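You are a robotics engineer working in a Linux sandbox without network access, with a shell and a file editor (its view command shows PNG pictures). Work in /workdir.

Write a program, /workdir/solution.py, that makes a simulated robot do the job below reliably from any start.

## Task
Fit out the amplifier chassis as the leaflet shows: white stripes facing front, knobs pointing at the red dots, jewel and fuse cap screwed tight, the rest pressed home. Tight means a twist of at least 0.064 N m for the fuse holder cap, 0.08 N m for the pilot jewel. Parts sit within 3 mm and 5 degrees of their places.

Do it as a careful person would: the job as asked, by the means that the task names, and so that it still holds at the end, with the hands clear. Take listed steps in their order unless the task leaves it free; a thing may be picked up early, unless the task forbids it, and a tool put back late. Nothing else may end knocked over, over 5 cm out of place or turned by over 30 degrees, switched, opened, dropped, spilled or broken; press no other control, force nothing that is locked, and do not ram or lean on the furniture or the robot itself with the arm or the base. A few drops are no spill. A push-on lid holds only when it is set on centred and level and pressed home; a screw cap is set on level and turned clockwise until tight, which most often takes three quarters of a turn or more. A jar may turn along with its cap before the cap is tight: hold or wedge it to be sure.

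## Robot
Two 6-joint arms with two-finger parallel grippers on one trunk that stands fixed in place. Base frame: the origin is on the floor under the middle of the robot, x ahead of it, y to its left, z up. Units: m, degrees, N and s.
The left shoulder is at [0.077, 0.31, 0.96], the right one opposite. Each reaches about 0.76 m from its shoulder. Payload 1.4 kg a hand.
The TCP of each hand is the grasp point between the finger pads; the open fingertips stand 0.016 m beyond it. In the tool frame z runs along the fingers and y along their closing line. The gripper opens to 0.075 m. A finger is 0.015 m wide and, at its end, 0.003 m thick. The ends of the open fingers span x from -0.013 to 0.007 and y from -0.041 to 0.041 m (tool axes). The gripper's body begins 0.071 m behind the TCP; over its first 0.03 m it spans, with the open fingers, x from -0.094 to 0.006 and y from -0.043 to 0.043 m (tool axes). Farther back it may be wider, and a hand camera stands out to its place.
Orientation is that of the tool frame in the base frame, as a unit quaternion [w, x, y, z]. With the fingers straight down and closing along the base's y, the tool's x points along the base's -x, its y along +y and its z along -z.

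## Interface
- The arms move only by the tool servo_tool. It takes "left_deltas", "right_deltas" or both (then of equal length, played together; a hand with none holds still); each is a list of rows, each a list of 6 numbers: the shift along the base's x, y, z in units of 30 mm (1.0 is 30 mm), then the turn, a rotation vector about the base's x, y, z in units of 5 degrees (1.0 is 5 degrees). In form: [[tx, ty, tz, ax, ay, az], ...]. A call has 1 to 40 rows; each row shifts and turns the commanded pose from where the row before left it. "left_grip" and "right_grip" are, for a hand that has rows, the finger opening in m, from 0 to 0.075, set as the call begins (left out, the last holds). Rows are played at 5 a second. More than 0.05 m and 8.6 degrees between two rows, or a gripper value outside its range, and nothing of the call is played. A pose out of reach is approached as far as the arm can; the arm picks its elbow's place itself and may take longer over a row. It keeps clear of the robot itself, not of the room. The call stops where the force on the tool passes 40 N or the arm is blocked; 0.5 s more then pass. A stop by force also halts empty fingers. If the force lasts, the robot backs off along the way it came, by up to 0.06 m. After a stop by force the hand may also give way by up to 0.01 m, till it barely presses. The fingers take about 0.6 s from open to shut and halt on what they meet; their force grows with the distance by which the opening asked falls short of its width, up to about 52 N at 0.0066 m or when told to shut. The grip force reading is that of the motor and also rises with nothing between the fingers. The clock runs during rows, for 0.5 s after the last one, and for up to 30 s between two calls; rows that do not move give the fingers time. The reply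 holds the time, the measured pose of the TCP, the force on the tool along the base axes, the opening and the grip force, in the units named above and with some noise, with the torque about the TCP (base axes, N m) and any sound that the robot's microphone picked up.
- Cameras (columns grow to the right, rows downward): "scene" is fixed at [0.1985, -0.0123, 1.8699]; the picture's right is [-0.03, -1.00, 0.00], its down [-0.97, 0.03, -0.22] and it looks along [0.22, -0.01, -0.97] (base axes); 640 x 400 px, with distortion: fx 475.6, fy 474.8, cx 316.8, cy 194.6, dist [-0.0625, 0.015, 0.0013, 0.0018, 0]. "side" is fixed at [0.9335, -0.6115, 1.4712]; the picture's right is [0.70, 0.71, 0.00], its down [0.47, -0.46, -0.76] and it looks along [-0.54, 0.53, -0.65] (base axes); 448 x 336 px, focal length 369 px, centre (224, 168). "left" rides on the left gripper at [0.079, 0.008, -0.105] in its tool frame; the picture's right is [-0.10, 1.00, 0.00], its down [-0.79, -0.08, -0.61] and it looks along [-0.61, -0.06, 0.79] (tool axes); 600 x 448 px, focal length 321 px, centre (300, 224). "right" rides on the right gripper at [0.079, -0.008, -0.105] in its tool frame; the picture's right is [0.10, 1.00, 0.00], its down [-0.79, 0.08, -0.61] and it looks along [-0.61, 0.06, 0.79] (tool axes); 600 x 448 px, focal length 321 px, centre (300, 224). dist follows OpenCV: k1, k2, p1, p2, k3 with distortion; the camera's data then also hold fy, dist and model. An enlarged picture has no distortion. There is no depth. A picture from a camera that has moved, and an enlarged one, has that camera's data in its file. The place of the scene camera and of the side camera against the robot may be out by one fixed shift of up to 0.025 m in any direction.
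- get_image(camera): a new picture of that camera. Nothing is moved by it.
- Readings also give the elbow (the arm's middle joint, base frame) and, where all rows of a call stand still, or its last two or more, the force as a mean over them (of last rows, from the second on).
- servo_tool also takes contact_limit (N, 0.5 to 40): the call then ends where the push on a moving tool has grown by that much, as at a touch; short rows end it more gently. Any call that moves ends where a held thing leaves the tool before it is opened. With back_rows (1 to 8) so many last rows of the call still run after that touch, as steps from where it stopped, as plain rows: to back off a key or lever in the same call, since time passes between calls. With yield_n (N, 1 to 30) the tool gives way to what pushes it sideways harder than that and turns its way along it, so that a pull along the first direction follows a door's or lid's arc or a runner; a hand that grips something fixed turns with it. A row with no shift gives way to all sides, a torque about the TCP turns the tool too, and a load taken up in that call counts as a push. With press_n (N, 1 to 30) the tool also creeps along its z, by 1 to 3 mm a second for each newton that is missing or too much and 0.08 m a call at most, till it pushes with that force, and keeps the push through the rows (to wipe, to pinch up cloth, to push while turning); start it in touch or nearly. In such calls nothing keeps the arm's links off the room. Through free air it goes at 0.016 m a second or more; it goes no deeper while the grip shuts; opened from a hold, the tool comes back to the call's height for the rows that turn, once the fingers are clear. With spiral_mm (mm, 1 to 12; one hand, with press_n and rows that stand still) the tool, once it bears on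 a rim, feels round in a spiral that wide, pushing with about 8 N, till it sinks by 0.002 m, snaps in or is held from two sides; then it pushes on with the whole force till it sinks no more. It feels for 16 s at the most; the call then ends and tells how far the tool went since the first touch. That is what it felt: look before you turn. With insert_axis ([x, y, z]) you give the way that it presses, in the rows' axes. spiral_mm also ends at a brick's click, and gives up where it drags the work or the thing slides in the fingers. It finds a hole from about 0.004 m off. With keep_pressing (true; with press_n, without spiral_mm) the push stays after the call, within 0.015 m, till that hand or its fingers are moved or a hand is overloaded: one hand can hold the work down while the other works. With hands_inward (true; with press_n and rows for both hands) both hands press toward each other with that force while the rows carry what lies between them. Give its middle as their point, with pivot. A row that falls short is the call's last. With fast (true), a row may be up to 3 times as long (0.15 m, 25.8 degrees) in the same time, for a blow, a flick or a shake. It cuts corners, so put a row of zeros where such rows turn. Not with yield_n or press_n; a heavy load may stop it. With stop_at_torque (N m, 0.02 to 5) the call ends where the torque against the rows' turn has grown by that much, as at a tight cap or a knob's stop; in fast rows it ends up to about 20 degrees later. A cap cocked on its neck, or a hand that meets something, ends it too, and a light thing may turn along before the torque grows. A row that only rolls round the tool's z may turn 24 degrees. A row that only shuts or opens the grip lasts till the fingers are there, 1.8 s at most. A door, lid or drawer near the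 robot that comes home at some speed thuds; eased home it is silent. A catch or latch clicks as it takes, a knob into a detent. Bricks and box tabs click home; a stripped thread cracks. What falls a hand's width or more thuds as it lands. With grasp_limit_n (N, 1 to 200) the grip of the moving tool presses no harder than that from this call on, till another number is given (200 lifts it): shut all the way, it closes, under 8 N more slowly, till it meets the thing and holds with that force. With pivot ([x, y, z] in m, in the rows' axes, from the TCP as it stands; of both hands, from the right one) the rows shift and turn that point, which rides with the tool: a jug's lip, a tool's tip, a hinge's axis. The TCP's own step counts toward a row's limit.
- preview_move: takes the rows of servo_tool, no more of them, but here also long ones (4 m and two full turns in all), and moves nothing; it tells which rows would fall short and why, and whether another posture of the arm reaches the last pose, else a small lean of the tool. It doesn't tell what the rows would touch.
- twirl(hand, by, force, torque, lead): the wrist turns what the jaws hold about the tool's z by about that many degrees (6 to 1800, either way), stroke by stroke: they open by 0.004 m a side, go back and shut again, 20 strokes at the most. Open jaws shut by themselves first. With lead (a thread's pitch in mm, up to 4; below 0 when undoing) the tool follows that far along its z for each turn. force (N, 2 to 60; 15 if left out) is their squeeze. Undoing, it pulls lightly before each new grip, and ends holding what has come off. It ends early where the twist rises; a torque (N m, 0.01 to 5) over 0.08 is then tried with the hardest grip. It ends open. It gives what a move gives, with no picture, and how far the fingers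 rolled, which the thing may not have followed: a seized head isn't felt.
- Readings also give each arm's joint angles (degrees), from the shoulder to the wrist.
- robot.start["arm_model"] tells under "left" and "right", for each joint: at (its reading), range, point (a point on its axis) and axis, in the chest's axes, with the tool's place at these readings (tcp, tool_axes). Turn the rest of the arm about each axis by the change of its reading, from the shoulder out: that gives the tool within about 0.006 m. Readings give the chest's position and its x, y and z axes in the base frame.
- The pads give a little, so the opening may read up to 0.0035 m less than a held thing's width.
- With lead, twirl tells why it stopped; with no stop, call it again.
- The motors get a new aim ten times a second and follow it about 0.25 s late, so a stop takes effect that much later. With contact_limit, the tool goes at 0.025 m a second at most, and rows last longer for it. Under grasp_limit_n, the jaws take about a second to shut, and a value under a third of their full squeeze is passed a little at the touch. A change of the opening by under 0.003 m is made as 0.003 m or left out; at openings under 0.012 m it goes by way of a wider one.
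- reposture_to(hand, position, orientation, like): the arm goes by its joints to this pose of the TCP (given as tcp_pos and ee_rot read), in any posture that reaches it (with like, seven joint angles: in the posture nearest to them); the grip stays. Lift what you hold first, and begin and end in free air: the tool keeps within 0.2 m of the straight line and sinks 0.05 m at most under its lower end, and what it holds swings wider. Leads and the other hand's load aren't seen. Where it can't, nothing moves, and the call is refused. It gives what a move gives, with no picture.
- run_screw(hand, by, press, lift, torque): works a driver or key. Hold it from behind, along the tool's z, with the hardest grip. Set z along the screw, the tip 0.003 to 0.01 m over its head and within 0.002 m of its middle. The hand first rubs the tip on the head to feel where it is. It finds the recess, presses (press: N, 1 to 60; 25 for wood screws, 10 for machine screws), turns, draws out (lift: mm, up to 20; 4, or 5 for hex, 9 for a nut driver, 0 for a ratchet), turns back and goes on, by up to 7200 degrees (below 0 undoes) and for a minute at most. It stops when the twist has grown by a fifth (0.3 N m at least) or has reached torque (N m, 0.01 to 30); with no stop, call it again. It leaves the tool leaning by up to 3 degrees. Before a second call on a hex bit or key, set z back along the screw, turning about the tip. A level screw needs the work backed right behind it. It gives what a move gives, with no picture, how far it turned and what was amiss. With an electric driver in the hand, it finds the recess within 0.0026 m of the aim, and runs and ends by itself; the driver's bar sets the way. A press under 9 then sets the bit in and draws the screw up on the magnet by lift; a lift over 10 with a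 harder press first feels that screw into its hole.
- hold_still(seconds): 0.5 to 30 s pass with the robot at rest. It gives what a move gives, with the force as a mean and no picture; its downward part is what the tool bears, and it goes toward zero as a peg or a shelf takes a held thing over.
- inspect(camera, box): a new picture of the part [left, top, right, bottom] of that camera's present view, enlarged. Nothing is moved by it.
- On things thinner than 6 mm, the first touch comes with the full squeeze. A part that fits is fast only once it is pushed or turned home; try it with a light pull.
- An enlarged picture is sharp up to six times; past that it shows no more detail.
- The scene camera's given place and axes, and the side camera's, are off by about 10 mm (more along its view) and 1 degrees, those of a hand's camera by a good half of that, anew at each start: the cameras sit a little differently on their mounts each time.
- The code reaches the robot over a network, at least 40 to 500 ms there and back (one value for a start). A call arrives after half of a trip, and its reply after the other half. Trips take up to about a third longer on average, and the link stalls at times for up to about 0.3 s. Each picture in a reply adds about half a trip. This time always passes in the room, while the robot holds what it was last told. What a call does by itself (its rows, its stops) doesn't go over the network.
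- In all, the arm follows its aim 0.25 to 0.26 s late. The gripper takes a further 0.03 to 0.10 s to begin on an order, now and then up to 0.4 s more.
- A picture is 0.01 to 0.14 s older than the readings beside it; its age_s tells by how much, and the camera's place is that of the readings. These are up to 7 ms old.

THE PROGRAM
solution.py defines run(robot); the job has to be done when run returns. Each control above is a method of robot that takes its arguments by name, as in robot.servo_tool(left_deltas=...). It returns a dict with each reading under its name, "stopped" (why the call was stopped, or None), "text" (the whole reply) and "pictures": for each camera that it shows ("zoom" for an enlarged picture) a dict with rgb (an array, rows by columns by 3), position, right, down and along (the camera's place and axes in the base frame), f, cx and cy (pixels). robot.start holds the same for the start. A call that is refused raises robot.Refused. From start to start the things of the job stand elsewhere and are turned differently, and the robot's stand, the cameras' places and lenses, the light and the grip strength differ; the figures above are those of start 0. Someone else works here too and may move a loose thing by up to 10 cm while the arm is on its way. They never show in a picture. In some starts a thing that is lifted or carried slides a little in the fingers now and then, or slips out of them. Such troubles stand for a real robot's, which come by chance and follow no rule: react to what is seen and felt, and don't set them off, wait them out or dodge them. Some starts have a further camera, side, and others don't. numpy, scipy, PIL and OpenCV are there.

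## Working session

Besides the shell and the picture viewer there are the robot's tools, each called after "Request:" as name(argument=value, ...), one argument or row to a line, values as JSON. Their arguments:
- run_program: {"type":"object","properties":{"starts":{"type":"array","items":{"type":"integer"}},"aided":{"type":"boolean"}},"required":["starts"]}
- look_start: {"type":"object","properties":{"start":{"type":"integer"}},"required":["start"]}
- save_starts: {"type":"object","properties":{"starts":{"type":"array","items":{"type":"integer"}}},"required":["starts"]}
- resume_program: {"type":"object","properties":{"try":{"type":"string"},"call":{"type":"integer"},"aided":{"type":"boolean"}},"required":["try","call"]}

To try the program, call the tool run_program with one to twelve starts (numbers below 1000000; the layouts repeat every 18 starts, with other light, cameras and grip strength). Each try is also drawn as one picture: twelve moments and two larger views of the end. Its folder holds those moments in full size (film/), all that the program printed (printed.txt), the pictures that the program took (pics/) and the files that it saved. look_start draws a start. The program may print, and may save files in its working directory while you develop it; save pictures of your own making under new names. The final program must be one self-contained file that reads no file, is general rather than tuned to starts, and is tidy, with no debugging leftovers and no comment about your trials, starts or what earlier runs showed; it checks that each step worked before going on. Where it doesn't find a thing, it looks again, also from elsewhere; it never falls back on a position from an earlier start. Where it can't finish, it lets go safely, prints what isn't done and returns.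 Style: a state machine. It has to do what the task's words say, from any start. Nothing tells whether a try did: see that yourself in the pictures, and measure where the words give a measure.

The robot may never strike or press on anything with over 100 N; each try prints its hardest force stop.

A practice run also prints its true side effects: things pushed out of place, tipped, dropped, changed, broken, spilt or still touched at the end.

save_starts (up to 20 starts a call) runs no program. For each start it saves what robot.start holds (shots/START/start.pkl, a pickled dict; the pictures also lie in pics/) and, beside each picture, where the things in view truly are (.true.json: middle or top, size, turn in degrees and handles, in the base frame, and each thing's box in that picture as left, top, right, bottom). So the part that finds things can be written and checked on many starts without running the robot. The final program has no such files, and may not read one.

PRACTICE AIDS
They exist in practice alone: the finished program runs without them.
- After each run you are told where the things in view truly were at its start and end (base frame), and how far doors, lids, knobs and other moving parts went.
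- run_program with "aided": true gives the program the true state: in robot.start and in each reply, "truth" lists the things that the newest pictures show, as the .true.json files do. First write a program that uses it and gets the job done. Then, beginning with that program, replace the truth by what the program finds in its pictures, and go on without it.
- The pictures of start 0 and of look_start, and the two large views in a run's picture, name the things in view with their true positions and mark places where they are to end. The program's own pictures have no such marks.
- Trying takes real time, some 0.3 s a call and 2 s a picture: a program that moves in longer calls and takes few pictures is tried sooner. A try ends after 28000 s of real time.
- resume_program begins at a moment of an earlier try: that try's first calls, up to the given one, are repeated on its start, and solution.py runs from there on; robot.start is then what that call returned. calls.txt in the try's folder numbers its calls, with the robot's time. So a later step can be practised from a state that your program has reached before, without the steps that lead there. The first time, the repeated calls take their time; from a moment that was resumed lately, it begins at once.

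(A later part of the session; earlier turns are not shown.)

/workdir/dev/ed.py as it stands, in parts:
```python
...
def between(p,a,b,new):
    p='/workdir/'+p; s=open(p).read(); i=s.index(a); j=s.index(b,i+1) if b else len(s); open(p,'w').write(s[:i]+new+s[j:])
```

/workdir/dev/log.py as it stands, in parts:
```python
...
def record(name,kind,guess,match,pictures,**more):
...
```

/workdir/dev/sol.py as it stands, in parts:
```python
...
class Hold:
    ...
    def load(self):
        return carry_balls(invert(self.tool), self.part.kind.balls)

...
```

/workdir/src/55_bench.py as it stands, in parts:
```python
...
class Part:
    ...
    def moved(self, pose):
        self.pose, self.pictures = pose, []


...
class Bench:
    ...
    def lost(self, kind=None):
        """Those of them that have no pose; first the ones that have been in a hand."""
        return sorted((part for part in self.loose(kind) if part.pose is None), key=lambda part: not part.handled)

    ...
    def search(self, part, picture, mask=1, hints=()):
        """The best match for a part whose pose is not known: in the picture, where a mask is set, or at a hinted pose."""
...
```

```bash
cd /workdir; cat src/55_bench.py
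```

```text
# ---------------------------------------------------------------------------------------------
# The bench: where everything is
# ---------------------------------------------------------------------------------------------

# Where a part's foot is when it stands in a hole of the left or the right tray, in that tray's frame.
TRAY_HOLES = {
    RECTIFIER: [(0, x, y, 5) for x in (94, 14) for y in (-45, 45)],
    POWER: [(0, x, y, 5) for x in (94, 14) for y in (-45, 45)],
    CAPACITOR: [(0, x, y, 6) for x in (94, 14) for y in (-45, 45)],
    PREAMP: [(0, -75.5, y, 10) for y in (-60, 0, 60)],
    FUSE: [(1, -25.4, 60, 5)],
    BULB: [(1, -25.4, -20, 7)],
}
COUNTS = {CAPACITOR: 1, RECTIFIER: 1, POWER: 2, SHIELD: 3, JEWEL: 1, KNOB: 3, PREAMP: 3, CAP: 1, BULB: 1, FUSE: 1}


@dataclass(eq=False)
class Part:
    """One part, with the close pictures that show it where it is and the tool poses that failed to take it.

    It has no pose while it is carried or lost.
    """
    kind: Kind
    pose: np.ndarray = None
    taken_from: np.ndarray = None
    pictures: list = field(default_factory=list)
    failures: list = field(default_factory=list)

    @property
    def handled(self):
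        return self.taken_from is not None

    def moved(self, pose):
        self.pose, self.pictures = pose, []


@dataclass(eq=False)
class Socket:
    """Where a part goes, and how high its foot is on the rim, surely inside, free to be let go, and home.

    It is `fast` once the part has snapped in or has been screwed tight, and `done` once that has been checked.
    `screwed` is how far the part has been screwed in, and `angle` how far it was last seen turned from its place.
    """
    kind: Kind
    x: float
    y: float
    rim: float
    inside: float
    free: float
    home: float
    part: Part = None
    fast: bool = False
    done: bool = False
    screwed: float = 0.0
    angle: float = 0.0

    def pose(self, height):
        return shift(self.x, self.y, height)

    def holds(self, pose):
        """Whether a part at that pose is in the socket."""
        return upright(pose) and pose[2, 3] < self.inside and np.hypot(*pose[:2, 3] - (self.x, self.y)) < 3 * MM

    def take(self, part, pose):
        self.part, self.screwed, part.failures = part, 0.0, []
        part.moved(self.pose(self.home + MM) @ turn(2, heading(pose)))


def leaflet():
    """The sockets in the order of the leaflet."""
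    steps = [
        (RECTIFIER, OCTAL_SOCKETS[:1], 12.5, 8, 2, 1),
        (POWER, OCTAL_SOCKETS[1:3], 12.5, 8, 2, 1),
        (PREAMP, NOVAL_SOCKETS, 9, 6, 3, 2),
        (SHIELD, NOVAL_SOCKETS, 56, 30, 3, 1),
        (BULB, [PILOT], 10, 6, 2, 1),
        (FUSE, [FUSE_HOLDER], 10, 3, -4, -12),
        (CAPACITOR, OCTAL_SOCKETS[3:], 12.5, 9, 2, 1),
        (JEWEL, [PILOT], 10, 7.8, 7, 4),
        (CAP, [FUSE_HOLDER], 10, 7.8, 7, 4),
        (KNOB, SHAFTS, 13.5, 9, 4, 3),
    ]
    return [Socket(kind, *MM * np.array([*place, *heights])) for kind, places, *heights in steps for place in places]


def plausible(match):
    """Whether a match is good enough to tell that a part is there."""
    return match.share > .3 and match.edges > .08 and match.edges + .3 * match.colours > .2


def sharp(match):
    """Whether a match is good enough to place a part that is known to be there."""
    return match.share > .15 and match.edges > .11


class Bench:
    def __init__(self):
        self.trays = [shift(-.097, .305 * side, TABLE) for side in SIDES.values()]
        self.parts = [Part(kind) for kind, count in COUNTS.items() for _ in range(count)]
        self.sockets = leaflet()
        self.clutter = []
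        self.ghosts = []  # kinds and poses of parts that a closer look did not bear out
        self.mistaken = False  # whether there is a new one of these
        self.first = None  # the first picture from above
        self.changed = None  # where the latest one differs from that, or shows nothing

    def loose(self, kind=None):
        """The parts, or those of one kind, that are in no socket."""
        seated = [socket.part for socket in self.sockets]
        return [part for part in self.parts if part not in seated and kind in (None, part.kind)]

    def lost(self, kind=None):
        """Those of them that have no pose; first the ones that have been in a hand."""
        return sorted((part for part in self.loose(kind) if part.pose is None), key=lambda part: not part.handled)

    @property
    def floors(self):
        return [Solid.box((-137.5, -92.5, 0), (137.5, 92.5, 16), tray) for tray in self.trays] + [PLATE]

    def part_solids(self, but=None):
        parts = [part for part in self.parts if part is not but and part.pose is not None]
        return [solid for part in parts for solid in part.kind.solids(part.pose)]

    def solids(self, but=None):
        """Everything but one part."""
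        return CHASSIS + self.floors[:2] + self.clutter + self.part_solids(but)

    def reframe(self, motion):
        """Takes what is not on the chassis over into another frame."""
        self.trays, self.ghosts = [motion @ tray for tray in self.trays], []
        for part in self.loose():
            part.moved(None if part.pose is None else motion @ part.pose)

    def find_trays(self, picture):
        for index, tray in enumerate(self.trays):
            for reach in (1, 10):
                spread = reach * np.diag([.005, .005, 0, 0, 0, .015])[[0, 1, 5]]
                match = fit(TRAY_KIND, tray, spread, [picture], CHASSIS, colour=30, rounds=6)
                if match.edges > .22:
                    self.trays[index] = match.pose
                    break

    def bare(self, picture):
        """A mask of where the picture shows the table, the trays or the top plate, if not a part still sought."""
        view = picture.view
        mask = np.zeros(picture.shown.shape, np.float32)
        view.paint(mask, TABLE_TOP.top(), 1)
        for floor in self.floors:
            view.paint(mask, floor.corners(1.5 * MM), 0)
            view.paint(mask, floor.top(), 1)
        labels = [Solid.box((-137, -52, 16), (-118, 52, 16), tray) for tray in self.trays]
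        sheets = [LEAFLET.moved(shift(y=y)) for y in (-.035, .035)]
        for solid in FITTINGS + sheets + labels + self.part_solids():
            view.paint(mask, solid.corners(MM), 0)
        for *centre, radius in picture.balls:
            if view.depth(centre) > .05:
                cv2.circle(mask, view.project(centre).astype(int), int((radius + 8 * MM) * view.focal / view.depth(centre)), 0, -1)
        return mask * picture.shown

    def find_clutter(self, picture):
        """Notes whatever else lies on the table, such as the plugs of the test leads, as low boxes."""
        mask = ((picture.ground < .2) & (self.bare(picture) > 0)).astype(np.uint8)
        for floor in self.floors:
            picture.view.paint(mask, floor.corners(8 * MM), 0)
        mask = cv2.morphologyEx(mask, cv2.MORPH_OPEN, np.ones((9, 9), np.uint8))
        self.clutter = []
        for outline in cv2.findContours(mask, cv2.RETR_EXTERNAL, cv2.CHAIN_APPROX_SIMPLE)[0]:
            points = picture.view.on_level(outline[:, 0], TABLE + 5 * MM)[:, :2]
            middle, size, angle = cv2.minAreaRect(points.astype(np.float32))
            if min(size) < .02:
                self.clutter.append(Solid(shift(*middle, TABLE) @ turn(2, angle * DEG), np.r_[np.array(size) / 2, 9 * MM]))

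    def search(self, part, picture, mask=1, hints=()):
        """The best match for a part whose pose is not known: in the picture, where a mask is set, or at a hinted pose."""
        kind, solids, mask = part.kind, self.solids(), self.bare(picture) * mask
        guesses = (guess for guess in candidates(kind, picture, mask, self.floors) if self.possible(part, guess))
        options = [fit_resting(kind, guess, [picture], solids, self.floors) for guess in (*hints, *islice(guesses, 5))]
        holes = [self.trays[tray] @ shift(*MM * np.array(place)) for tray, *place in TRAY_HOLES.get(kind, ())]
        for hole in holes:
            match = judge(kind, hole, [picture], solids, blur=MM)
            if match.share > .3 and match.colours > -.1:
                match = fit(kind, hole, freedom(kind, hole, .5 * MM, 0), [picture], solids, rounds=2)
                if plausible(match):
                    match.score += .03
                    options = [other for other in options if length(other.pose[:2, 3] - hole[:2, 3]) > .015] + [match]
        self.options = options  #DEV
        options = [match for match in options if plausible(match) and self.possible(part, match.pose)]
        return max(options, key=lambda match: match.score, default=None)

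    def possible(self, part, pose):
        """Whether a part has room to rest at a pose, and what has been seen so far leaves it open that it does."""
        kind, middle = part.kind, part.kind.middle(pose)
        core = carry_balls(pose, kind.balls * (1, 1, 1, .3))
        if middle[0] < TABLE_TOP.bounds()[0][0] or .6 < abs(pose[2, 2]) < .99 or clearance(core, FITTINGS + self.part_solids()) <= 0:
            return False
        if any(other is kind and upright(ghost) == upright(pose) and length(kind.middle(ghost) - middle) < kind.radius
               for other, ghost in self.ghosts):
            return False
        if not part.handled or length(kind.middle(part.taken_from) - middle) < kind.length / 2:
            return True
        first, middle = self.first, middle[None]
        return not first.read(1 - self.changed, middle[None]).any() or hidden(middle, first.view.eye, self.solids(), first.balls).any()

    def update(self, picture):
        """Forgets the loose parts that the picture does not show where they were, and seeks all that are lost.

        After one part has been mistaken, it also reconsiders those that have not been seen from close up.
        """
        self.first = self.first or picture
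        changes = cv2.GaussianBlur(picture.colours - self.first.colours, (0, 0), 1.5) * (1, 2, 2)
        self.changed = cv2.dilate(np.uint8((length(changes) > .17) | (picture.shown == 0)), np.ones((15, 15), np.uint8))
        hints = {part: [part.pose] for part in self.loose() if part.pose is not None}
        for part in hints:
            match = judge(part.kind, part.pose, [picture], self.solids(part), blur=MM)
            if match.share > .5 and (not plausible(match) or (self.mistaken and not part.pictures)):
                trace(f"  gone {part.kind.name} e{match.edges:.2f} c{match.colours:.2f} s{match.share:.2f}")  #DEV
                part.moved(None)
        self.mistaken = False
        claims = dict.fromkeys(self.lost(), np.inf)  # the best matches go first, lest one thing be taken for another
        while claims:
            part = max(claims, key=claims.get)
            match = self.search(part, picture, self.changed, hints.get(part, ())) if part in hints or part.handled else None
            match = match or self.search(part, picture)
            claims[part] = match.score if match else 0
            if claims[part] == max(claims.values()):
                del claims[part]
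                part.moved(match and match.pose)
                record("search", part.kind, None, match, [picture])  #DEV

    def doubt(self, part):
        """Takes it that a part is not where it seemed to be."""
        self.ghosts.append((part.kind, part.pose))
        self.mistaken = True
        part.moved(None)

    def refit(self, part, pictures):
        """The match of a loose part near its pose, be it in a hole, on a socket or resting on a floor."""
        kind, pose, solids = part.kind, part.pose, self.solids(part)
        if upright(pose) and abs(lowered(kind, pose, self.floors)[2, 3] - pose[2, 3]) > 3 * MM:
            return fit(kind, pose, freedom(kind, pose, 1.5 * MM, 0), pictures, solids)
        return fit_resting(kind, pose, pictures, solids, self.floors)

    def places(self):
        """A grid of points where a loose part could lie."""
        points = np.stack(np.meshgrid(np.arange(-.26, .16, .02), np.arange(-.56, .57, .02), 0), -1).reshape(-1, 3)
        points[:, 2] = level(points, self.floors) + .012
        points = points[(points[:, 0] < .125) | (np.abs(points[:, 1]) > .2)]
        return points[clearance(np.c_[points, np.zeros(len(points))][:, None], FITTINGS) > 5 * MM]
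```

```bash
cd /workdir; sed -n '/def update/,/def doubt/p' dev/src_033/55_bench.py; cat dev/as1.py; cat dev/ed.py; cat dev/build.py
```

```text
    def update(self, picture):
        """Forgets the loose parts that the picture does not show where they were, and seeks all that are lost."""
        self.first = self.first or picture
        changes = cv2.GaussianBlur(picture.colours - self.first.colours, (0, 0), 1.5) * (1, 2, 2)
        self.changed = cv2.dilate(np.uint8((length(changes) > .17) | (picture.shown == 0)), np.ones((15, 15), np.uint8))
        hints = {part: [part.pose] for part in self.loose() if part.pose is not None}
        for part in hints:
            match = judge(part.kind, part.pose, [picture], self.solids(part), blur=MM)
            if match.share > .5 and not plausible(match):
                trace(f"  gone {part.kind.name} e{match.edges:.2f} c{match.colours:.2f} s{match.share:.2f}")  #DEV
                part.moved(None)
        for part in self.lost():
            match = self.search(part, picture, self.changed, hints.get(part, ())) if part in hints or part.handled else None
            match = match or self.search(part, picture)
            part.moved(match and match.pose)
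            record("search", part.kind, None, match, [picture])  #DEV

    def doubt(self, part):
"first-survey regression on recorded maps"
from rec import *
import time
from multiprocessing import Pool
cv2.setNumThreads(1)
def one(run):
    try: R=load(run); r=[r for r in R if r['name']=='search'][0]; P=pictures(r)[0]
    except Exception as e: return []
    if not r['truths']: return []
    B=Bench(); B.find_trays(P); t0=time.process_time(); B.update(P); log=[]
    T=r['truths']
    for p in B.parts:
        k=p.kind; ts=[t for t in T if t['name']==k.name]
        if p.pose is None: log.append(f'{run} MISSING {k.name}'); continue
        if not ts: continue
        t=min(ts,key=lambda t:length(t['p']-k.middle(p.pose))); d=(k.middle(p.pose)-t['p'])*1e3; dt=np.degrees(np.arccos(p.pose[2,2]))-t['tilt']
        if (length(d)>6 or abs(dt)>12) and not (k is KNOB and length(d)>30 and len(ts)<3): log.append(f'{run} {k.name} at {(k.middle(p.pose)*1e3).round()} d={d.round()} dtilt={dt:.0f} (true {t["tilt"]})')
    return log+[time.process_time()-t0]
if __name__=='__main__':
    runs=[os.path.basename(p) for p in sorted(glob.glob('/workdir/runs/'+sys.argv[1]+'_*'))]
    O=[x for o in Pool(2).map(one,runs,1) for x in o]
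    for x in O:
        if isinstance(x,str): print(x)
    ts=[x for x in O if not isinstance(x,str)]; print(len(ts),'maps, cpu',np.mean(ts))
def edit(p,*pairs):
    p='/workdir/'+p; s=open(p).read()
    for a,b in pairs:
        assert s.count(a)==1,(p,a,s.count(a)); s=s.replace(a,b)
    open(p,'w').write(s)
def between(p,a,b,new):
    p='/workdir/'+p; s=open(p).read(); i=s.index(a); j=s.index(b,i+1) if b else len(s); open(p,'w').write(s[:i]+new+s[j:])
"""build.py [main.py] : concatenates src/ (+ dev logging unless 'final') into solution.py and dev/sol.py"""
import sys,glob,base64,zlib,textwrap,re,numpy as np
def source():
    s=''.join(open(f).read() for f in sorted(glob.glob('/workdir/src/*.py')))
    ink=np.load('/workdir/dev/ink_b.npy')>.45
    b=base64.b64encode(zlib.compress(np.packbits(ink).tobytes(),9)).decode()
    s=s.replace('@@LETTERING@@','\n'.join(textwrap.wrap(b,116)))
    for m in set(re.findall(r'@@(\w+)@@',s)): s=s.replace(f'@@{m}@@',open(f'/workdir/dev/{m}.txt').read().strip())
    return s
if __name__=='__main__':
    s=source(); open('/workdir/dev/sol.py','w').write(s)
    if sys.argv[1:]==['final']:
        s=''.join(l for l in s.splitlines(True) if '#DEV' not in l)
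        s=re.sub(r'\n{4,}','\n\n\n',s); open('/workdir/solution.py','w').write(s.rstrip()+'\n')
    elif sys.argv[1:]:
        for f in sys.argv[1:]: s+='\n'+open('/workdir/dev/'+f).read()
        open('/workdir/solution.py','w').write(s)
    print(len(s.splitlines()),'lines')
```

```bash
cd /workdir; cat src/70_job.py
```

```text
# ---------------------------------------------------------------------------------------------
# The job
# ---------------------------------------------------------------------------------------------

TOLERANCE = 2.8 * DEG
THREAD = 1120 * DEG  # a little more than it takes; the rest is lost as the part slips in the fingers
PATIENCE = 80


class Job:
    """The state machine: each state is a method that does one step, checks it and returns the next state."""

    def __init__(self, robot):
        self.robot, self.lettering, self.bench = robot, Lettering(), Bench()
        self.scene, self.arms = FixedCamera(robot, "scene"), [Arm(robot, side) for side in SIDES]
        self.grasps = {kind: Grasps.of(kind) for kind in COUNTS}
        self.calibrated = False
        self.plan = None  # how the next part is to be held, where it is to go, and whether that is its socket
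        self.hold = None  # set while fingers are at a part
        self.unseen = None  # places that are yet to be searched for a lost part

    @property
    def socket(self):
        """The socket that is next in the leaflet."""
        return next((socket for socket in self.bench.sockets if not socket.done), None)

    def run(self):
        state, socket, steps = self.calibrate, None, 0
        while self.socket and steps < PATIENCE:
            steps, socket = steps + 1 if self.socket is socket else 0, self.socket
            trace(f"== {state.__name__} {socket.kind.name} #{self.robot.n} t={self.robot.t:.0f}")  #DEV
            try:
                state = state()
            except (Trouble, self.robot.Refused) as trouble:  #DEV
                trace(f"!! {type(trouble).__name__} {trouble} #{self.robot.n}")  #DEV
                state, steps = self.recover, steps + 3  #DEV
            except (Trouble, self.robot.Refused):
                state, steps = self.recover, steps + 3
        self.finish()

    # Moving and looking

    def other(self, arm):
        return self.arms[1 - self.arms.index(arm)]

    def obstacles(self, arm):
        return self.bench.solids() + self.other(arm).solids()

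    def park(self, arm):
        if not arm.parked:
            arm.move(arm.rest, self.obstacles(arm))
            arm.regain()

    def reach(self, arm, tool, opening):
        """Brings the fingers to a little way before a pose."""
        self.park(self.other(arm))
        arm.move(arm.model.motor_angles(tool @ shift(z=-STANDOFF)), self.obstacles(arm), opening=opening)

    def vantage(self, arms, points, toward, distances=(.2, .36)):
        """Takes one of these arms to where its camera sees the points, if possible from the direction `toward`."""
        target, solids, options = points.mean(0), self.bench.solids(), []
        for arm in arms:
            q, eyes = arm.outlooks(target, distances, self.obstacles(arm), count=12000)
            costs = length(unit(eyes - target) - toward) ** 2 + .08 * np.abs(q - arm.q).max(1)
            balls = self.other(arm).balls(self.other(arm).q)
            for index in np.argsort(costs)[:60]:
                options.append((costs[index] + 1.5 * hidden(points, eyes[index], solids, balls).mean(), arm, q[index]))
        for _, arm, q in sorted(options, key=lambda option: option[0])[:20:4]:
            route = arm.route(q, self.obstacles(arm))
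            if route:
                arm.follow(route)
                return arm
        raise Trouble("no place to look from")

    def take_bearings(self, arm):
        """Corrects an arm's model by the lettering, as far as its camera sees that."""
        view = arm.camera.shoot(self.lettering.points)
        before = arm.tool  #DEV
        arm.sight(view, self.lettering.refine(view, (.005, .02), False))
        trace(f"  bearings {arm.side} {len(arm.model.sightings)}", (gap(before, arm.tool) / np.repeat([MM, DEG], 3)).round(1))  #DEV

    def picture(self, camera, view):
        balls = [carry_balls(arm.tool, np.vstack([finger_balls(arm.width), KNUCKLES])) if arm.camera is camera
                 else arm.balls(arm.q) for arm in self.arms]
        return Picture(view, camera.white, np.vstack(balls))

    def close_up(self, camera, kind, pose):
        return self.picture(camera, camera.shoot(np.vstack([solid.corners(.012) for solid in kind.solids(pose)])))

    def study(self, part, camera):
        """Fits a loose part anew with one more close picture; tells where that one alone has it, if anywhere."""
        kind, picture = part.kind, self.close_up(camera, part.kind, part.pose)
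        part.pictures = part.pictures[-1:] + [picture]
        match = self.bench.refit(part, part.pictures)
        record("refit", kind, part.pose, match, part.pictures)  #DEV
        seen = fit(kind, match.pose, np.diag([1.5 * MM] * 3 + [1.5 * DEG] * 3), [picture], self.bench.solids(part), rounds=3)
        record("seen", kind, match.pose, seen, [picture])  #DEV
        if plausible(seen):
            part.pose = match.pose
            return seen.pose
        if seen.share > .4:
            self.bench.doubt(part)
        return part.pose

    def study_held(self, *observers):
        """Corrects the hold by what the camera of that hand, and perhaps that of the other, shows of the part.

        If that agrees poorly, the part may have slid down between the fingers, and is sought lower too.
        """
        hold, kind, solids = self.hold, self.hold.part.kind, self.bench.solids(self.hold.part)
        hold.centre()
        spread = np.diag([3 * MM, .6 * MM, 3 * MM, 1.5 * DEG, 5 * DEG, 1.5 * DEG]) @ np.kron(np.eye(2), hold.arm.tool[:3, :3].T)
        if kind is KNOB:
            spread = np.vstack([spread, np.r_[0, 0, 0, 3 * DEG * hold.pose[:3, 2]]])
        options = []
        for slid in (0, HOVER / 2, HOVER):
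            pictures = [self.close_up(arm.camera, kind, shift(z=-slid) @ hold.pose) for arm in (hold.arm, *observers)]
            match = fit(kind, shift(z=-slid) @ hold.pose, spread, pictures, solids, colour=30, rounds=5)
            record("held", kind, hold.pose, match, pictures, spread=spread, tool=hold.arm.tool, solids=solids)  #DEV
            options.append((match.edges - .04 * bool(slid), match, pictures))
            if options[0][0] > .16 or self.socket.holds(hold.pose):
                break
        _, match, pictures = max(options, key=lambda option: option[0])
        if sharp(match):
            hold.tool = invert(match.pose) @ hold.arm.tool
            if kind is SHIELD and not self.socket.holds(match.pose) and wrong_way_round(match.pose, pictures, solids):
                hold.tool = invert(kind.flipped(match.pose)) @ hold.arm.tool
                raise Trouble("the shield is held upside down")

    def release(self):
        self.hold.let_go(self.bench.solids(self.hold.part))
        self.hold = None

    def grip_in_socket(self, angle, force=200):
        """Takes hold of the part in the socket to turn it by an angle; tells how much of that one stroke does."""
        part = self.socket.part
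        hold, stroke = plan_stroke(self.arms, self.grasps[part.kind], part, angle, self.bench)
        trace(f"  stroke {stroke / DEG:.0f} of {angle / DEG:.0f} {hold.arm.side} slant {np.degrees(np.arccos(-hold.tool[2, 2])):.0f}", (hold.tool[:3, 3] / MM).round())  #DEV
        self.reach(hold.arm, part.pose @ hold.tool, hold.opening(part.pose, self.bench.solids(part)))
        self.hold = hold
        hold.close_in(part.pose, force)
        return stroke

    def calibrate_arm(self, arm):
        """Looks at the lettering from postures that differ as much as they can."""
        middle, visited = np.array([-.03, 0, 0]), []
        while len(arm.model.sightings) < 9:
            if len(visited) > 15:
                raise Trouble("a hand's camera does not find the chassis")
            count = len(arm.model.sightings)
            solids = [LEAFLET.moved(shift(x=-.02)), Solid.box((-300, -700, -58), (250, 700, 65 if count else 90))]
            q, eyes = arm.outlooks(middle, (.18, .36) if count else (.27, .36), solids, (12 * DEG, 24 * DEG) if count else (5 * DEG, 12 * DEG))
            steepness = unit(eyes - middle)[:, 2]
            apart = np.array([length((q - other) * (1, 1, 1, 1, 1, .6)) for other in visited or [arm.rest]])
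            if count:
                merits = np.minimum(apart.min(0), .05 + .3 * count) - .25 * apart[-1] - (steepness < .35)
            else:
                merits = np.minimum(apart.min(0), .4) + 2 * steepness - .2 * np.abs(q[:, 4:]).sum(1)
            visited.append(q[np.argmax(merits)])
            arm.move(visited[-1], solids)
            before = arm.tool  #DEV
            view = arm.camera.shoot(self.lettering.points) if count else arm.camera.take(arm.camera.whole.centre, 1.05)
            found = self.lettering.refine(view, (.015, .05)) if count else None
            arm.sight(view, found or self.lettering.locate(view, .3, np.arange(-8, 9, 4) * DEG, [.92, 1, 1.08], (.03, .1)))
            trace(f"  cal {arm.side} {len(arm.model.sightings)}", (visited[-1] / DEG).round(), (gap(before, arm.tool) / np.repeat([MM, DEG], 3)).round(1))  #DEV
        arm.move(arm.rest, solids)

    # The states

    def calibrate(self):
        """Ties the scene camera and both arms to the chassis."""
        for arm in self.arms:
            arm.follow([arm.rest])
        if not self.scene.register(self.lettering):
            raise Trouble("the scene camera does not find the chassis")
        base = self.scene.robot_base()
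        for arm in self.arms:
            arm.model = ArmModel(base @ arm.origin, arm.model.nominal_mount)
            self.calibrate_arm(arm)
            base[:3, 3] += (arm.model.base - arm.model.nominal_base)[:3, 3]
        self.calibrated = True
        return self.survey

    def survey(self):
        """Sees from above where the loose parts are now."""
        for arm in sorted(self.arms, key=lambda arm: not arm.route(arm.rest, self.obstacles(arm))):
            self.park(arm)
        view = self.scene.map(TRAY, (-.3, -.62), (.16, .62), 1000)
        drift = self.lettering.drift(view)
        if drift is not None:
            self.scene.pose, view = invert(drift) @ self.scene.pose, view.at(invert(drift) @ view.pose)
            for known in (self.bench, *(arm.model for arm in self.arms)):
                known.reframe(invert(drift))
        picture = self.picture(self.scene, view)
        self.bench.find_trays(picture)
        self.bench.update(picture)
        self.bench.find_clutter(picture)
        return self.inspect if self.socket.part else self.choose

    def choose(self):
        """Plans how to bring a part to the socket."""
        kind = self.socket.kind
        for part in self.bench.loose(kind):
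            if part.pose is not None and not part.pictures and self.study(part, self.scene) is None:
                return self.survey
        parts = [part for part in self.bench.loose(kind) if part.pose is not None]
        if not parts or any(part.handled for part in self.bench.lost(kind)):
            return self.look_around
        for part in parts:
            if self.socket.holds(part.pose):
                self.socket.take(part, part.pose)
                return self.inspect
        self.plan = plan_carry(self.arms, self.grasps[kind], parts, self.socket, self.bench)
        return self.pick if self.plan else self.drag

    def look_around(self):
        """Seeks a lost part with a hand's camera, first in the places that the scene camera does not see."""
        if self.unseen is None or not len(self.unseen):
            first, self.unseen = self.unseen is None, self.bench.places()
            self.bench.ghosts = self.bench.ghosts if first else []
            view = self.scene.outline()
            blind = hidden(self.unseen, view.eye, self.bench.solids()) | ~view.shows(self.scene.raw_pixels(self.unseen), 8)
            self.unseen = self.unseen[blind] if first and blind.any() else self.unseen
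        near = length(self.unseen[:, None] - self.unseen) < .09
        near = near[np.argmax(near.sum(1))]
        points, self.unseen = self.unseen[near], self.unseen[~near]
        for arm in self.arms:
            self.park(arm)
        arm = self.vantage(self.arms, points, UP, (.25, .42))
        picture = self.picture(arm.camera, arm.camera.take(arm.camera.whole.centre, 1.05))
        view = picture.view
        self.unseen = self.unseen[~view.shows(view.project(self.unseen), 40) | (length(self.unseen - view.eye) > .45)
                                  | hidden(self.unseen, view.eye, self.bench.solids(), picture.balls)]
        for part in self.bench.lost(self.socket.kind):
            match = self.bench.search(part, picture)
            record("search", part.kind, None, match, [picture])  #DEV
            if match:
                part.moved(match.pose)
                self.study(part, arm.camera)
        return self.choose

    def drag(self):
        """Pulls a part that the fingers can't get round out into the open, if a closer look shows no other way."""
        kind = self.socket.kind
        part = next(part for part in self.bench.loose(kind) if part.pose is not None)
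        if len(part.pictures) < 2:
            self.study(part, self.vantage(self.arms, kind.middle(part.pose)[None] + UP * 1.2 * kind.radius, UP).camera)
            return self.choose
        plan = plan_drag(self.arms, self.grasps[kind], part, self.bench)
        if not plan:
            self.bench.doubt(part)
            return self.survey
        arm, tool, pull = plan
        self.reach(arm, tool, 0)
        try:
            slack = arm.approach(tool, tool[:3, 2], (.036, .023, .011, 0))
            arm.settle(tool)
            arm.glide(shift(*pull) @ tool, .03, slack)
        finally:
            part.moved(None)
            arm.glide(arm.tool @ shift(z=-STANDOFF))
        return self.survey

    def pick(self):
        """Takes the part up, if a look from the hand shows it to be where the plan has it."""
        hold, _, direct = self.plan
        arm, part, planned = hold.arm, hold.part, hold.part.pose
        opening = hold.opening(planned, self.bench.solids(part))
        self.reach(arm, planned @ hold.tool, opening)
        pose = self.study(part, arm.camera)
        if pose is None:
            return self.survey
        change = gap(planned @ hold.tool, part.pose @ hold.tool)
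        if length(change[:3]) > 5 * MM or length(change[3:]) > 7 * DEG:
            return self.choose
        self.hold = hold
        part.moved(part.pose)
        hold.close_in(pose)
        x, _, z = (invert(pose @ hold.tool) @ arm.tool)[:3, 3]
        hold.tool = hold.tool @ shift(x, 0, z)
        part.taken_from, part.pose, part.failures, self.unseen = part.pose, None, [], None
        if not hold.lift(LIFT):
            part.moved(part.taken_from)
            raise Trouble("the part stayed behind")
        return self.seat if direct else self.put_down

    def put_down(self):
        """Sets the part down, to take it anew."""
        hold, target = self.hold, self.plan[1]
        rim = lowered(hold.part.kind, target, self.bench.floors)
        hold.carry_to(shift(z=LIFT) @ target, self.obstacles(hold.arm))
        hold.part.moved(target)
        if rim[2, 3] > target[2, 3] + 3 * MM:
            hold.feel(rim, OFFSETS[0])
            hold.sink(target)
        else:
            hold.arm.approach(target @ hold.tool, -UP, (.02, .011, .004, 0, -.002))
        self.release()
        return self.survey

    def seat(self):
        """Puts the part into its socket, under the eye of the other hand."""
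        hold, socket, seat = self.hold, self.socket, self.plan[1]
        arm, hover = hold.arm, shift(z=socket.rim - socket.free + HOVER)
        hold.carry_to(hover @ seat, self.obstacles(arm))
        side = unit(arm.tool[:3, 1] * (1, 1, 0))
        side *= np.sign(side @ (self.other(arm).model.base - seat)[:3, 3])
        points = carry(hold.pose, [(0, 0, z) for z in np.linspace(0, socket.kind.length, 6)])
        observer = self.vantage([self.other(arm)], points, unit(side + .45 * UP), (.22, .42))
        self.take_bearings(observer)
        for offsets in OFFSETS:
            self.study_held(observer)
            seat = plan_release(hold, socket, self.bench.solids())
            if seat is None:
                raise Trouble("the part can't go in as it is held")
            arm.move(hold.angles(hover @ seat), self.obstacles(arm), hold.load)
            hold.feel(shift(z=socket.rim - socket.free) @ seat, offsets)
            trace("  felt", (hold.pose[:3, 3] - seat[:3, 3] * (1, 1, 0)).round(4) / MM)  #DEV
            if hold.pose[2, 3] < socket.rim + MM and np.hypot(*(hold.pose - seat)[:2, 3]) < 5 * MM:
                hold.sink(seat)
            self.study_held(observer)
            if socket.holds(hold.pose):
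                break
            if not hold.lift(socket.rim + HOVER - hold.pose[2, 3]):
                return self.leave
        else:
            raise Trouble("the part does not go in")
        socket.take(hold.part, hold.pose)
        aligned = socket.kind is not KNOB or abs(heading(hold.pose)) < 8 * DEG
        if socket.kind in (*STRIPES, *THREADED, FUSE) or hold.slant > 60 * DEG or not aligned:
            self.release()
        return self.inspect if socket.kind in STRIPES else self.screw if socket.kind in THREADED else self.fasten

    def leave(self):
        """Lets go of a part that is stuck at the socket or has slipped out there, to see what became of it."""
        self.socket.take(self.hold.part, self.hold.pose)
        self.hold.part.failures.append(self.hold.arm.tool)
        self.release()
        return self.survey

    def inspect(self):
        """Looks from the front how the part sits in its socket."""
        socket, part, kind = self.socket, self.socket.part, self.socket.kind
        points = carry(socket.pose(socket.home), [(-kind.radius - MM, 0, z) for z in np.linspace(.012, min(kind.length, .035), 3)])
        arm = self.vantage(self.arms, points, unit(np.array([-1, 0, 2 if kind is KNOB else .7])))
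        self.take_bearings(arm)
        picture, solids = self.close_up(arm.camera, kind, part.pose), self.bench.solids(part)
        spread = np.diag([.3 * MM, .3 * MM, 2.5 * MM, 1.5 * DEG, 1.5 * DEG, 8 * DEG if kind is KNOB else 0])
        spread[3:5, :3] = np.cross(spread[3:5, 3:], UP * kind.length / 2)  # it tilts about its foot
        match = fit(kind, part.pose, spread, [picture], solids, colour=30, rounds=5)
        record("seated", kind, part.pose, match, [picture], solids=solids)  #DEV
        if part.failures:
            on_rim = socket.pose(socket.rim) @ turn(2, heading(part.pose))
            on_rim = fit(kind, on_rim, np.diag([4 * MM, 4 * MM, MM, DEG, DEG, 0]), [picture], solids, colour=30, rounds=5)
            record("on rim", kind, part.pose, on_rim, [picture], solids=solids)  #DEV
            match = on_rim if on_rim.edges > match.edges + .04 else match
        if len(part.failures) > (3 if sharp(match) and socket.holds(match.pose) else 0):
            socket.part, socket.fast, part.failures = None, False, []
            part.moved(match.pose if sharp(match) else None)
            return self.survey
        angle = heading(match.pose) if kind is KNOB else 0
        if kind in STRIPES:
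            stripe = stripe_turn(kind, match.pose, picture, solids)
            angle = 140 * DEG if stripe is None else wrap(heading(match.pose) + stripe)
        trace(f"  angle {angle / DEG:.1f}")  #DEV
        part.pose = socket.pose((match.pose[2, 3] + socket.home) / 2) @ turn(2, angle)
        socket.fast &= match.pose[2, 3] < socket.home + (1.5 if kind in THREADED else 2.2) * MM
        socket.angle, last = angle, socket.angle
        if socket.fast and (abs(angle) < TOLERANCE or kind is not CAPACITOR or abs(angle - last) < .5 * DEG):
            return self.tick_off
        return self.screw if kind in THREADED else self.fasten

    def fasten(self):
        """Turns the part to face the right way or, if it was seen to need little of that, also presses it home."""
        socket, part = self.socket, self.socket.part
        angle = -heading(part.pose) if socket.kind in KEYED else 0
        stroke = angle if self.hold else self.grip_in_socket(angle)
        self.hold.twist(stroke)
        if socket.kind is KNOB and abs(angle - stroke) < DEG:
            self.study_held()  # so thin a part may have rolled between the fingers
            part.pose = part.pose @ turn(2, heading(self.hold.pose) - heading(part.pose))
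            angle = stroke = -heading(part.pose)
            trace(f"  knob off {angle / DEG:.1f}")  #DEV
            self.hold.twist(stroke)
        if socket.kind is FUSE:
            self.hold.press([12])
            socket.fast = True
        elif not socket.fast and abs(angle) < 8 * DEG and abs(angle - stroke) < DEG:
            socket.fast = self.hold.press() or self.hold.stays_put()
            if not socket.fast:
                part.failures.append(self.hold.arm.tool)
        self.release()
        return self.tick_off if socket.fast and socket.kind not in (*KEYED, FUSE) else self.inspect

    def screw(self):
        """Turns the part clockwise, stroke by stroke, down its whole thread and on till it stands the twist."""
        socket, pose = self.socket, self.socket.part.pose
        stroke = self.grip_in_socket(-THREAD, SCREW_GRIP)
        hold, at, tries = self.hold, 0, 0
        while not socket.fast and tries < 4:
            if at or socket.screwed >= THREAD:
                hold.arm.grip(hold.opening(pose, self.bench.solids(hold.part)))
                hold.swing(pose, at, 0)
                hold.arm.grip(0, SCREW_GRIP)
            if not hold.gripping:
                raise Trouble("the fingers missed the part")
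            if socket.screwed < THREAD:
                at = max(stroke, socket.screwed - THREAD - DEG)
                hold.swing(pose, 0, at, 2)
                socket.screwed -= at
            else:
                socket.fast, tries = hold.resists(pose, stroke), tries + 1
                at = stroke / 2 + wrap(heading(hold.pose) - heading(pose) - stroke / 2)
            trace(f"    screwed {socket.screwed / DEG:.0f} M", hold.arm.reply[hold.arm.side + "_wrist_torque"], (hold.pose[:3, 3] - pose[:3, 3]).round(4) / MM)  #DEV
        if not socket.fast:
            hold.part.failures.append(hold.arm.tool)
        self.release()
        return self.inspect

    def tick_off(self):
        self.socket.done, self.bench.ghosts, self.unseen = True, [], None
        return self.survey

    def recover(self):
        """Gets the hands clear after a step has gone wrong; a part that is still held is put down."""
        hold = self.hold
        if not self.calibrated:
            return self.calibrate
        if hold and hold.part.pose is None:
            socket = self.socket
            x, y, z = socket.kind.middle(hold.pose) - UP * socket.kind.length / 2
            over = np.hypot(x - socket.x, y - socket.y) < .02
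            if hold.loaded and (hold.lift(max(.025, over * (socket.rim + HOVER - z))) or not over):
                self.park(self.other(hold.arm))
                target = plan_release(hold, None, self.bench.solids())
                self.plan = hold, hold.part.taken_from if target is None else target, False
                return self.put_down
            if over:
                return self.leave
        if hold:
            self.release()
        for arm in self.arms:
            if not arm.route(arm.rest, self.obstacles(arm)):
                arm.glide(shift(z=.03) @ arm.tool)
        return self.survey

    def finish(self):
        """Leaves the hands empty and clear, and tells what is not done."""
        state = self.recover
        for _ in range(6):
            try:
                state = state()
                if state not in (self.recover, self.put_down, self.leave):
                    for arm in self.arms:
                        self.park(arm)
                    break
            except (Trouble, self.robot.Refused):
                state = self.recover
        if self.hold:
            with suppress(Trouble, self.robot.Refused):
                self.hold.arm.play([np.r_[-.01 * UP, 0, 0, 0]] * 40, contact_limit=8)
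            with suppress(Trouble, self.robot.Refused):
                self.release()
        undone = [socket.kind.name for socket in self.bench.sockets if not socket.done or abs(socket.angle) > 5 * DEG]
        print("Not done: " + ", ".join(undone) if undone else "The chassis is fitted out.")


def run(robot):
    Job(robot).run()
```

```bash
cd /workdir/dev; python3 - <<'E'
from ed import *
between('src/55_bench.py','        claims = dict.fromkeys(self.lost()','    def doubt','''        for part in self.lost():
            match = self.search(part, picture, self.changed, hints.get(part, ())) if part in hints or part.handled else None
            match = match or self.search(part, picture)
            part.moved(match and match.pose)
            record("search", part.kind, None, match, [picture])  #DEV

''')
E
cd /workdir; python3 dev/build.py log.py; ls shots | tr '\n' ' '; python3 - <<'E'
import json,glob
for d in sorted(glob.glob('/workdir/shots/*'),key=lambda s:int(s.split('/')[-1])):
    f=glob.glob(d+'/pics/*scene.true.json')
    if not f: continue
    T=json.load(open(f[0]))
    T=T if isinstance(T,list) else T.get('things',T)
    print(d.split('/')[-1], [(t.get('name'),t.get('middle') or t.get('top')) for t in T if 'fuse' in t.get('name','') and 'cap' not in t.get('name','')][:3])
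E
```

```text
2526 lines
0 1 10 11 12 13 14 15 16 17 2 3 4 5 6 7 8 9 0 [('mains fuse', None)]
1 [('mains fuse', None)]
2 [('mains fuse', None)]
3 [('mains fuse', None)]
4 [('mains fuse', None)]
5 [('mains fuse', None)]
6 [('mains fuse', None)]
7 [('mains fuse', None)]
8 [('mains fuse', None)]
9 [('mains fuse', None)]
10 [('mains fuse', None)]
11 [('mains fuse', None)]
12 []
13 [('mains fuse', None)]
14 [('mains fuse', None)]
15 [('mains fuse', None)]
16 [('mains fuse', None)]
17 []
```

```bash
cd /workdir; cat dev/as0.py; cat dev/rec.py | head -60
```

```text
from rec import *
run='034_start101'; R=load(run); r=[r for r in R if r['name']=='search'][0]; P=pictures(r)[0]
B=Bench(); B.find_trays(P); B.first=P
print([(t['name'],(t['p']*1e3).round().tolist(),t['tilt']) for t in r['truths'] if 'shield' in t['name'] or 'power' in t['name']])
def show(k):
    B.search(Part(k),P); print(k.name)
    for o in B.options: print('   ',(k.middle(o.pose)*1e3).round(),o.pose[2,2].round(2),round(o.score*1e3),round(o.edges,2),round(o.colours,2),round(o.share,2),plausible(o))
for k in (POWER,SHIELD): show(k)
for rr,p in zip([r for r in R if r['name']=='search'][:3],B.parts): p.pose=rr['match']['pose']
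show(POWER)
for rr,p in zip([r for r in R if r['name']=='search'][4:6],B.parts[4:]): p.pose=rr['match']['pose']
show(SHIELD)
import sys,pickle,os,glob
sys.path.insert(0,'/workdir/dev')
from sol import *
import sol
np.set_printoptions(precision=3,suppress=True,linewidth=170)
def load(run):
    out=[]
    with open(f'/workdir/runs/{run}/records.pkl','rb') as f:
        while True:
            try: r=pickle.load(f)
            except EOFError: break
            r['run']=run; r['K']=KINDS[r['kind']]
            if 'solids' in r: r['solids']=[Solid(*s) for s in r['solids']]
            out.append(r)
    return out
import functools
@functools.cache
def names(run):
    calls=[int(l.split()[0]) for l in open(f'/workdir/runs/{run}/calls.txt') if 'inspect' in l]
    return dict(zip(calls,sorted(glob.glob(f'/workdir/runs/{run}/pics/*_zoom.png'),key=lambda p:int(os.path.basename(p).split('_')[0]))))
def view_of(r,p):
    t=p['tag']; d=f'/workdir/runs/{r["run"]}/'
    path=d+t if isinstance(t,str) else names(r['run'])[t]
    return View(cv2.imread(path)[...,::-1].copy(),p['focal'],p['centre'],p['pose'])
def pictures(r): return [Picture(view_of(r,p),p['white'],p['balls']) for p in r['pics']]
def draw(view,kind,pose,scale=1,color=(0,255,0),img=None,solids=()):
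    if img is None: img=cv2.resize(view.rgb,None,fx=scale,fy=scale,interpolation=cv2.INTER_CUBIC)
    if pose is not None:
        L=Look(Picture(view,np.array([200,200,200.])),kind,pose)
        for u,v in (view.project(carry(pose,L.points))+.5)*scale-.5: cv2.circle(img,(int(round(u)),int(round(v))),1,color,-1)
    for s in solids:
        pts=s.corners()
        for u,v in (view.project(pts)+.5)*scale-.5:
            if abs(u)<5000 and abs(v)<5000: cv2.circle(img,(int(round(u)),int(round(v))),1,(255,255,0),-1)
    return img
def upright_img(view,img):
    return img[::-1,::-1] if view.pose[2,1]>0 else img
def montage(imgs,cols,w=600,h=448,path='/workdir/dev/v/a.png'):
    rows=(len(imgs)+cols-1)//cols; M=np.zeros((rows*h,cols*w,3),np.uint8)
    for i,im in enumerate(imgs):
        s=min(w/im.shape[1],h/im.shape[0]); im=cv2.resize(np.ascontiguousarray(im),None,fx=s,fy=s,interpolation=cv2.INTER_AREA)
        M[i//cols*h:i//cols*h+im.shape[0],i%cols*w:i%cols*w+im.shape[1]]=im[:h,:w]
    cv2.imwrite(path,M[...,::-1])
if __name__=='__main__':
    run=sys.argv[1]; ns=[int(x) for x in sys.argv[2:]]
    R=load(run)
    if not ns:
        print([(r['name'],r['n']) for r in R if r['name'] in('held','seated','seen')]); sys.exit()
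    imgs=[]
    for r in R:
        if r['n'] in ns and r['name']!='refit':
            for p in r['pics']:
                v=view_of(r,p); im=draw(v,r['K'],r['match'] and r['match']['pose'],solids=FITTINGS[2:])
                im=np.ascontiguousarray(upright_img(v,im)); cv2.putText(im,f"{r['name']} {r['n']}",(5,20),0,.6,(255,255,0),2); imgs.append(im)
    montage(imgs,min(3,len(imgs)))
```

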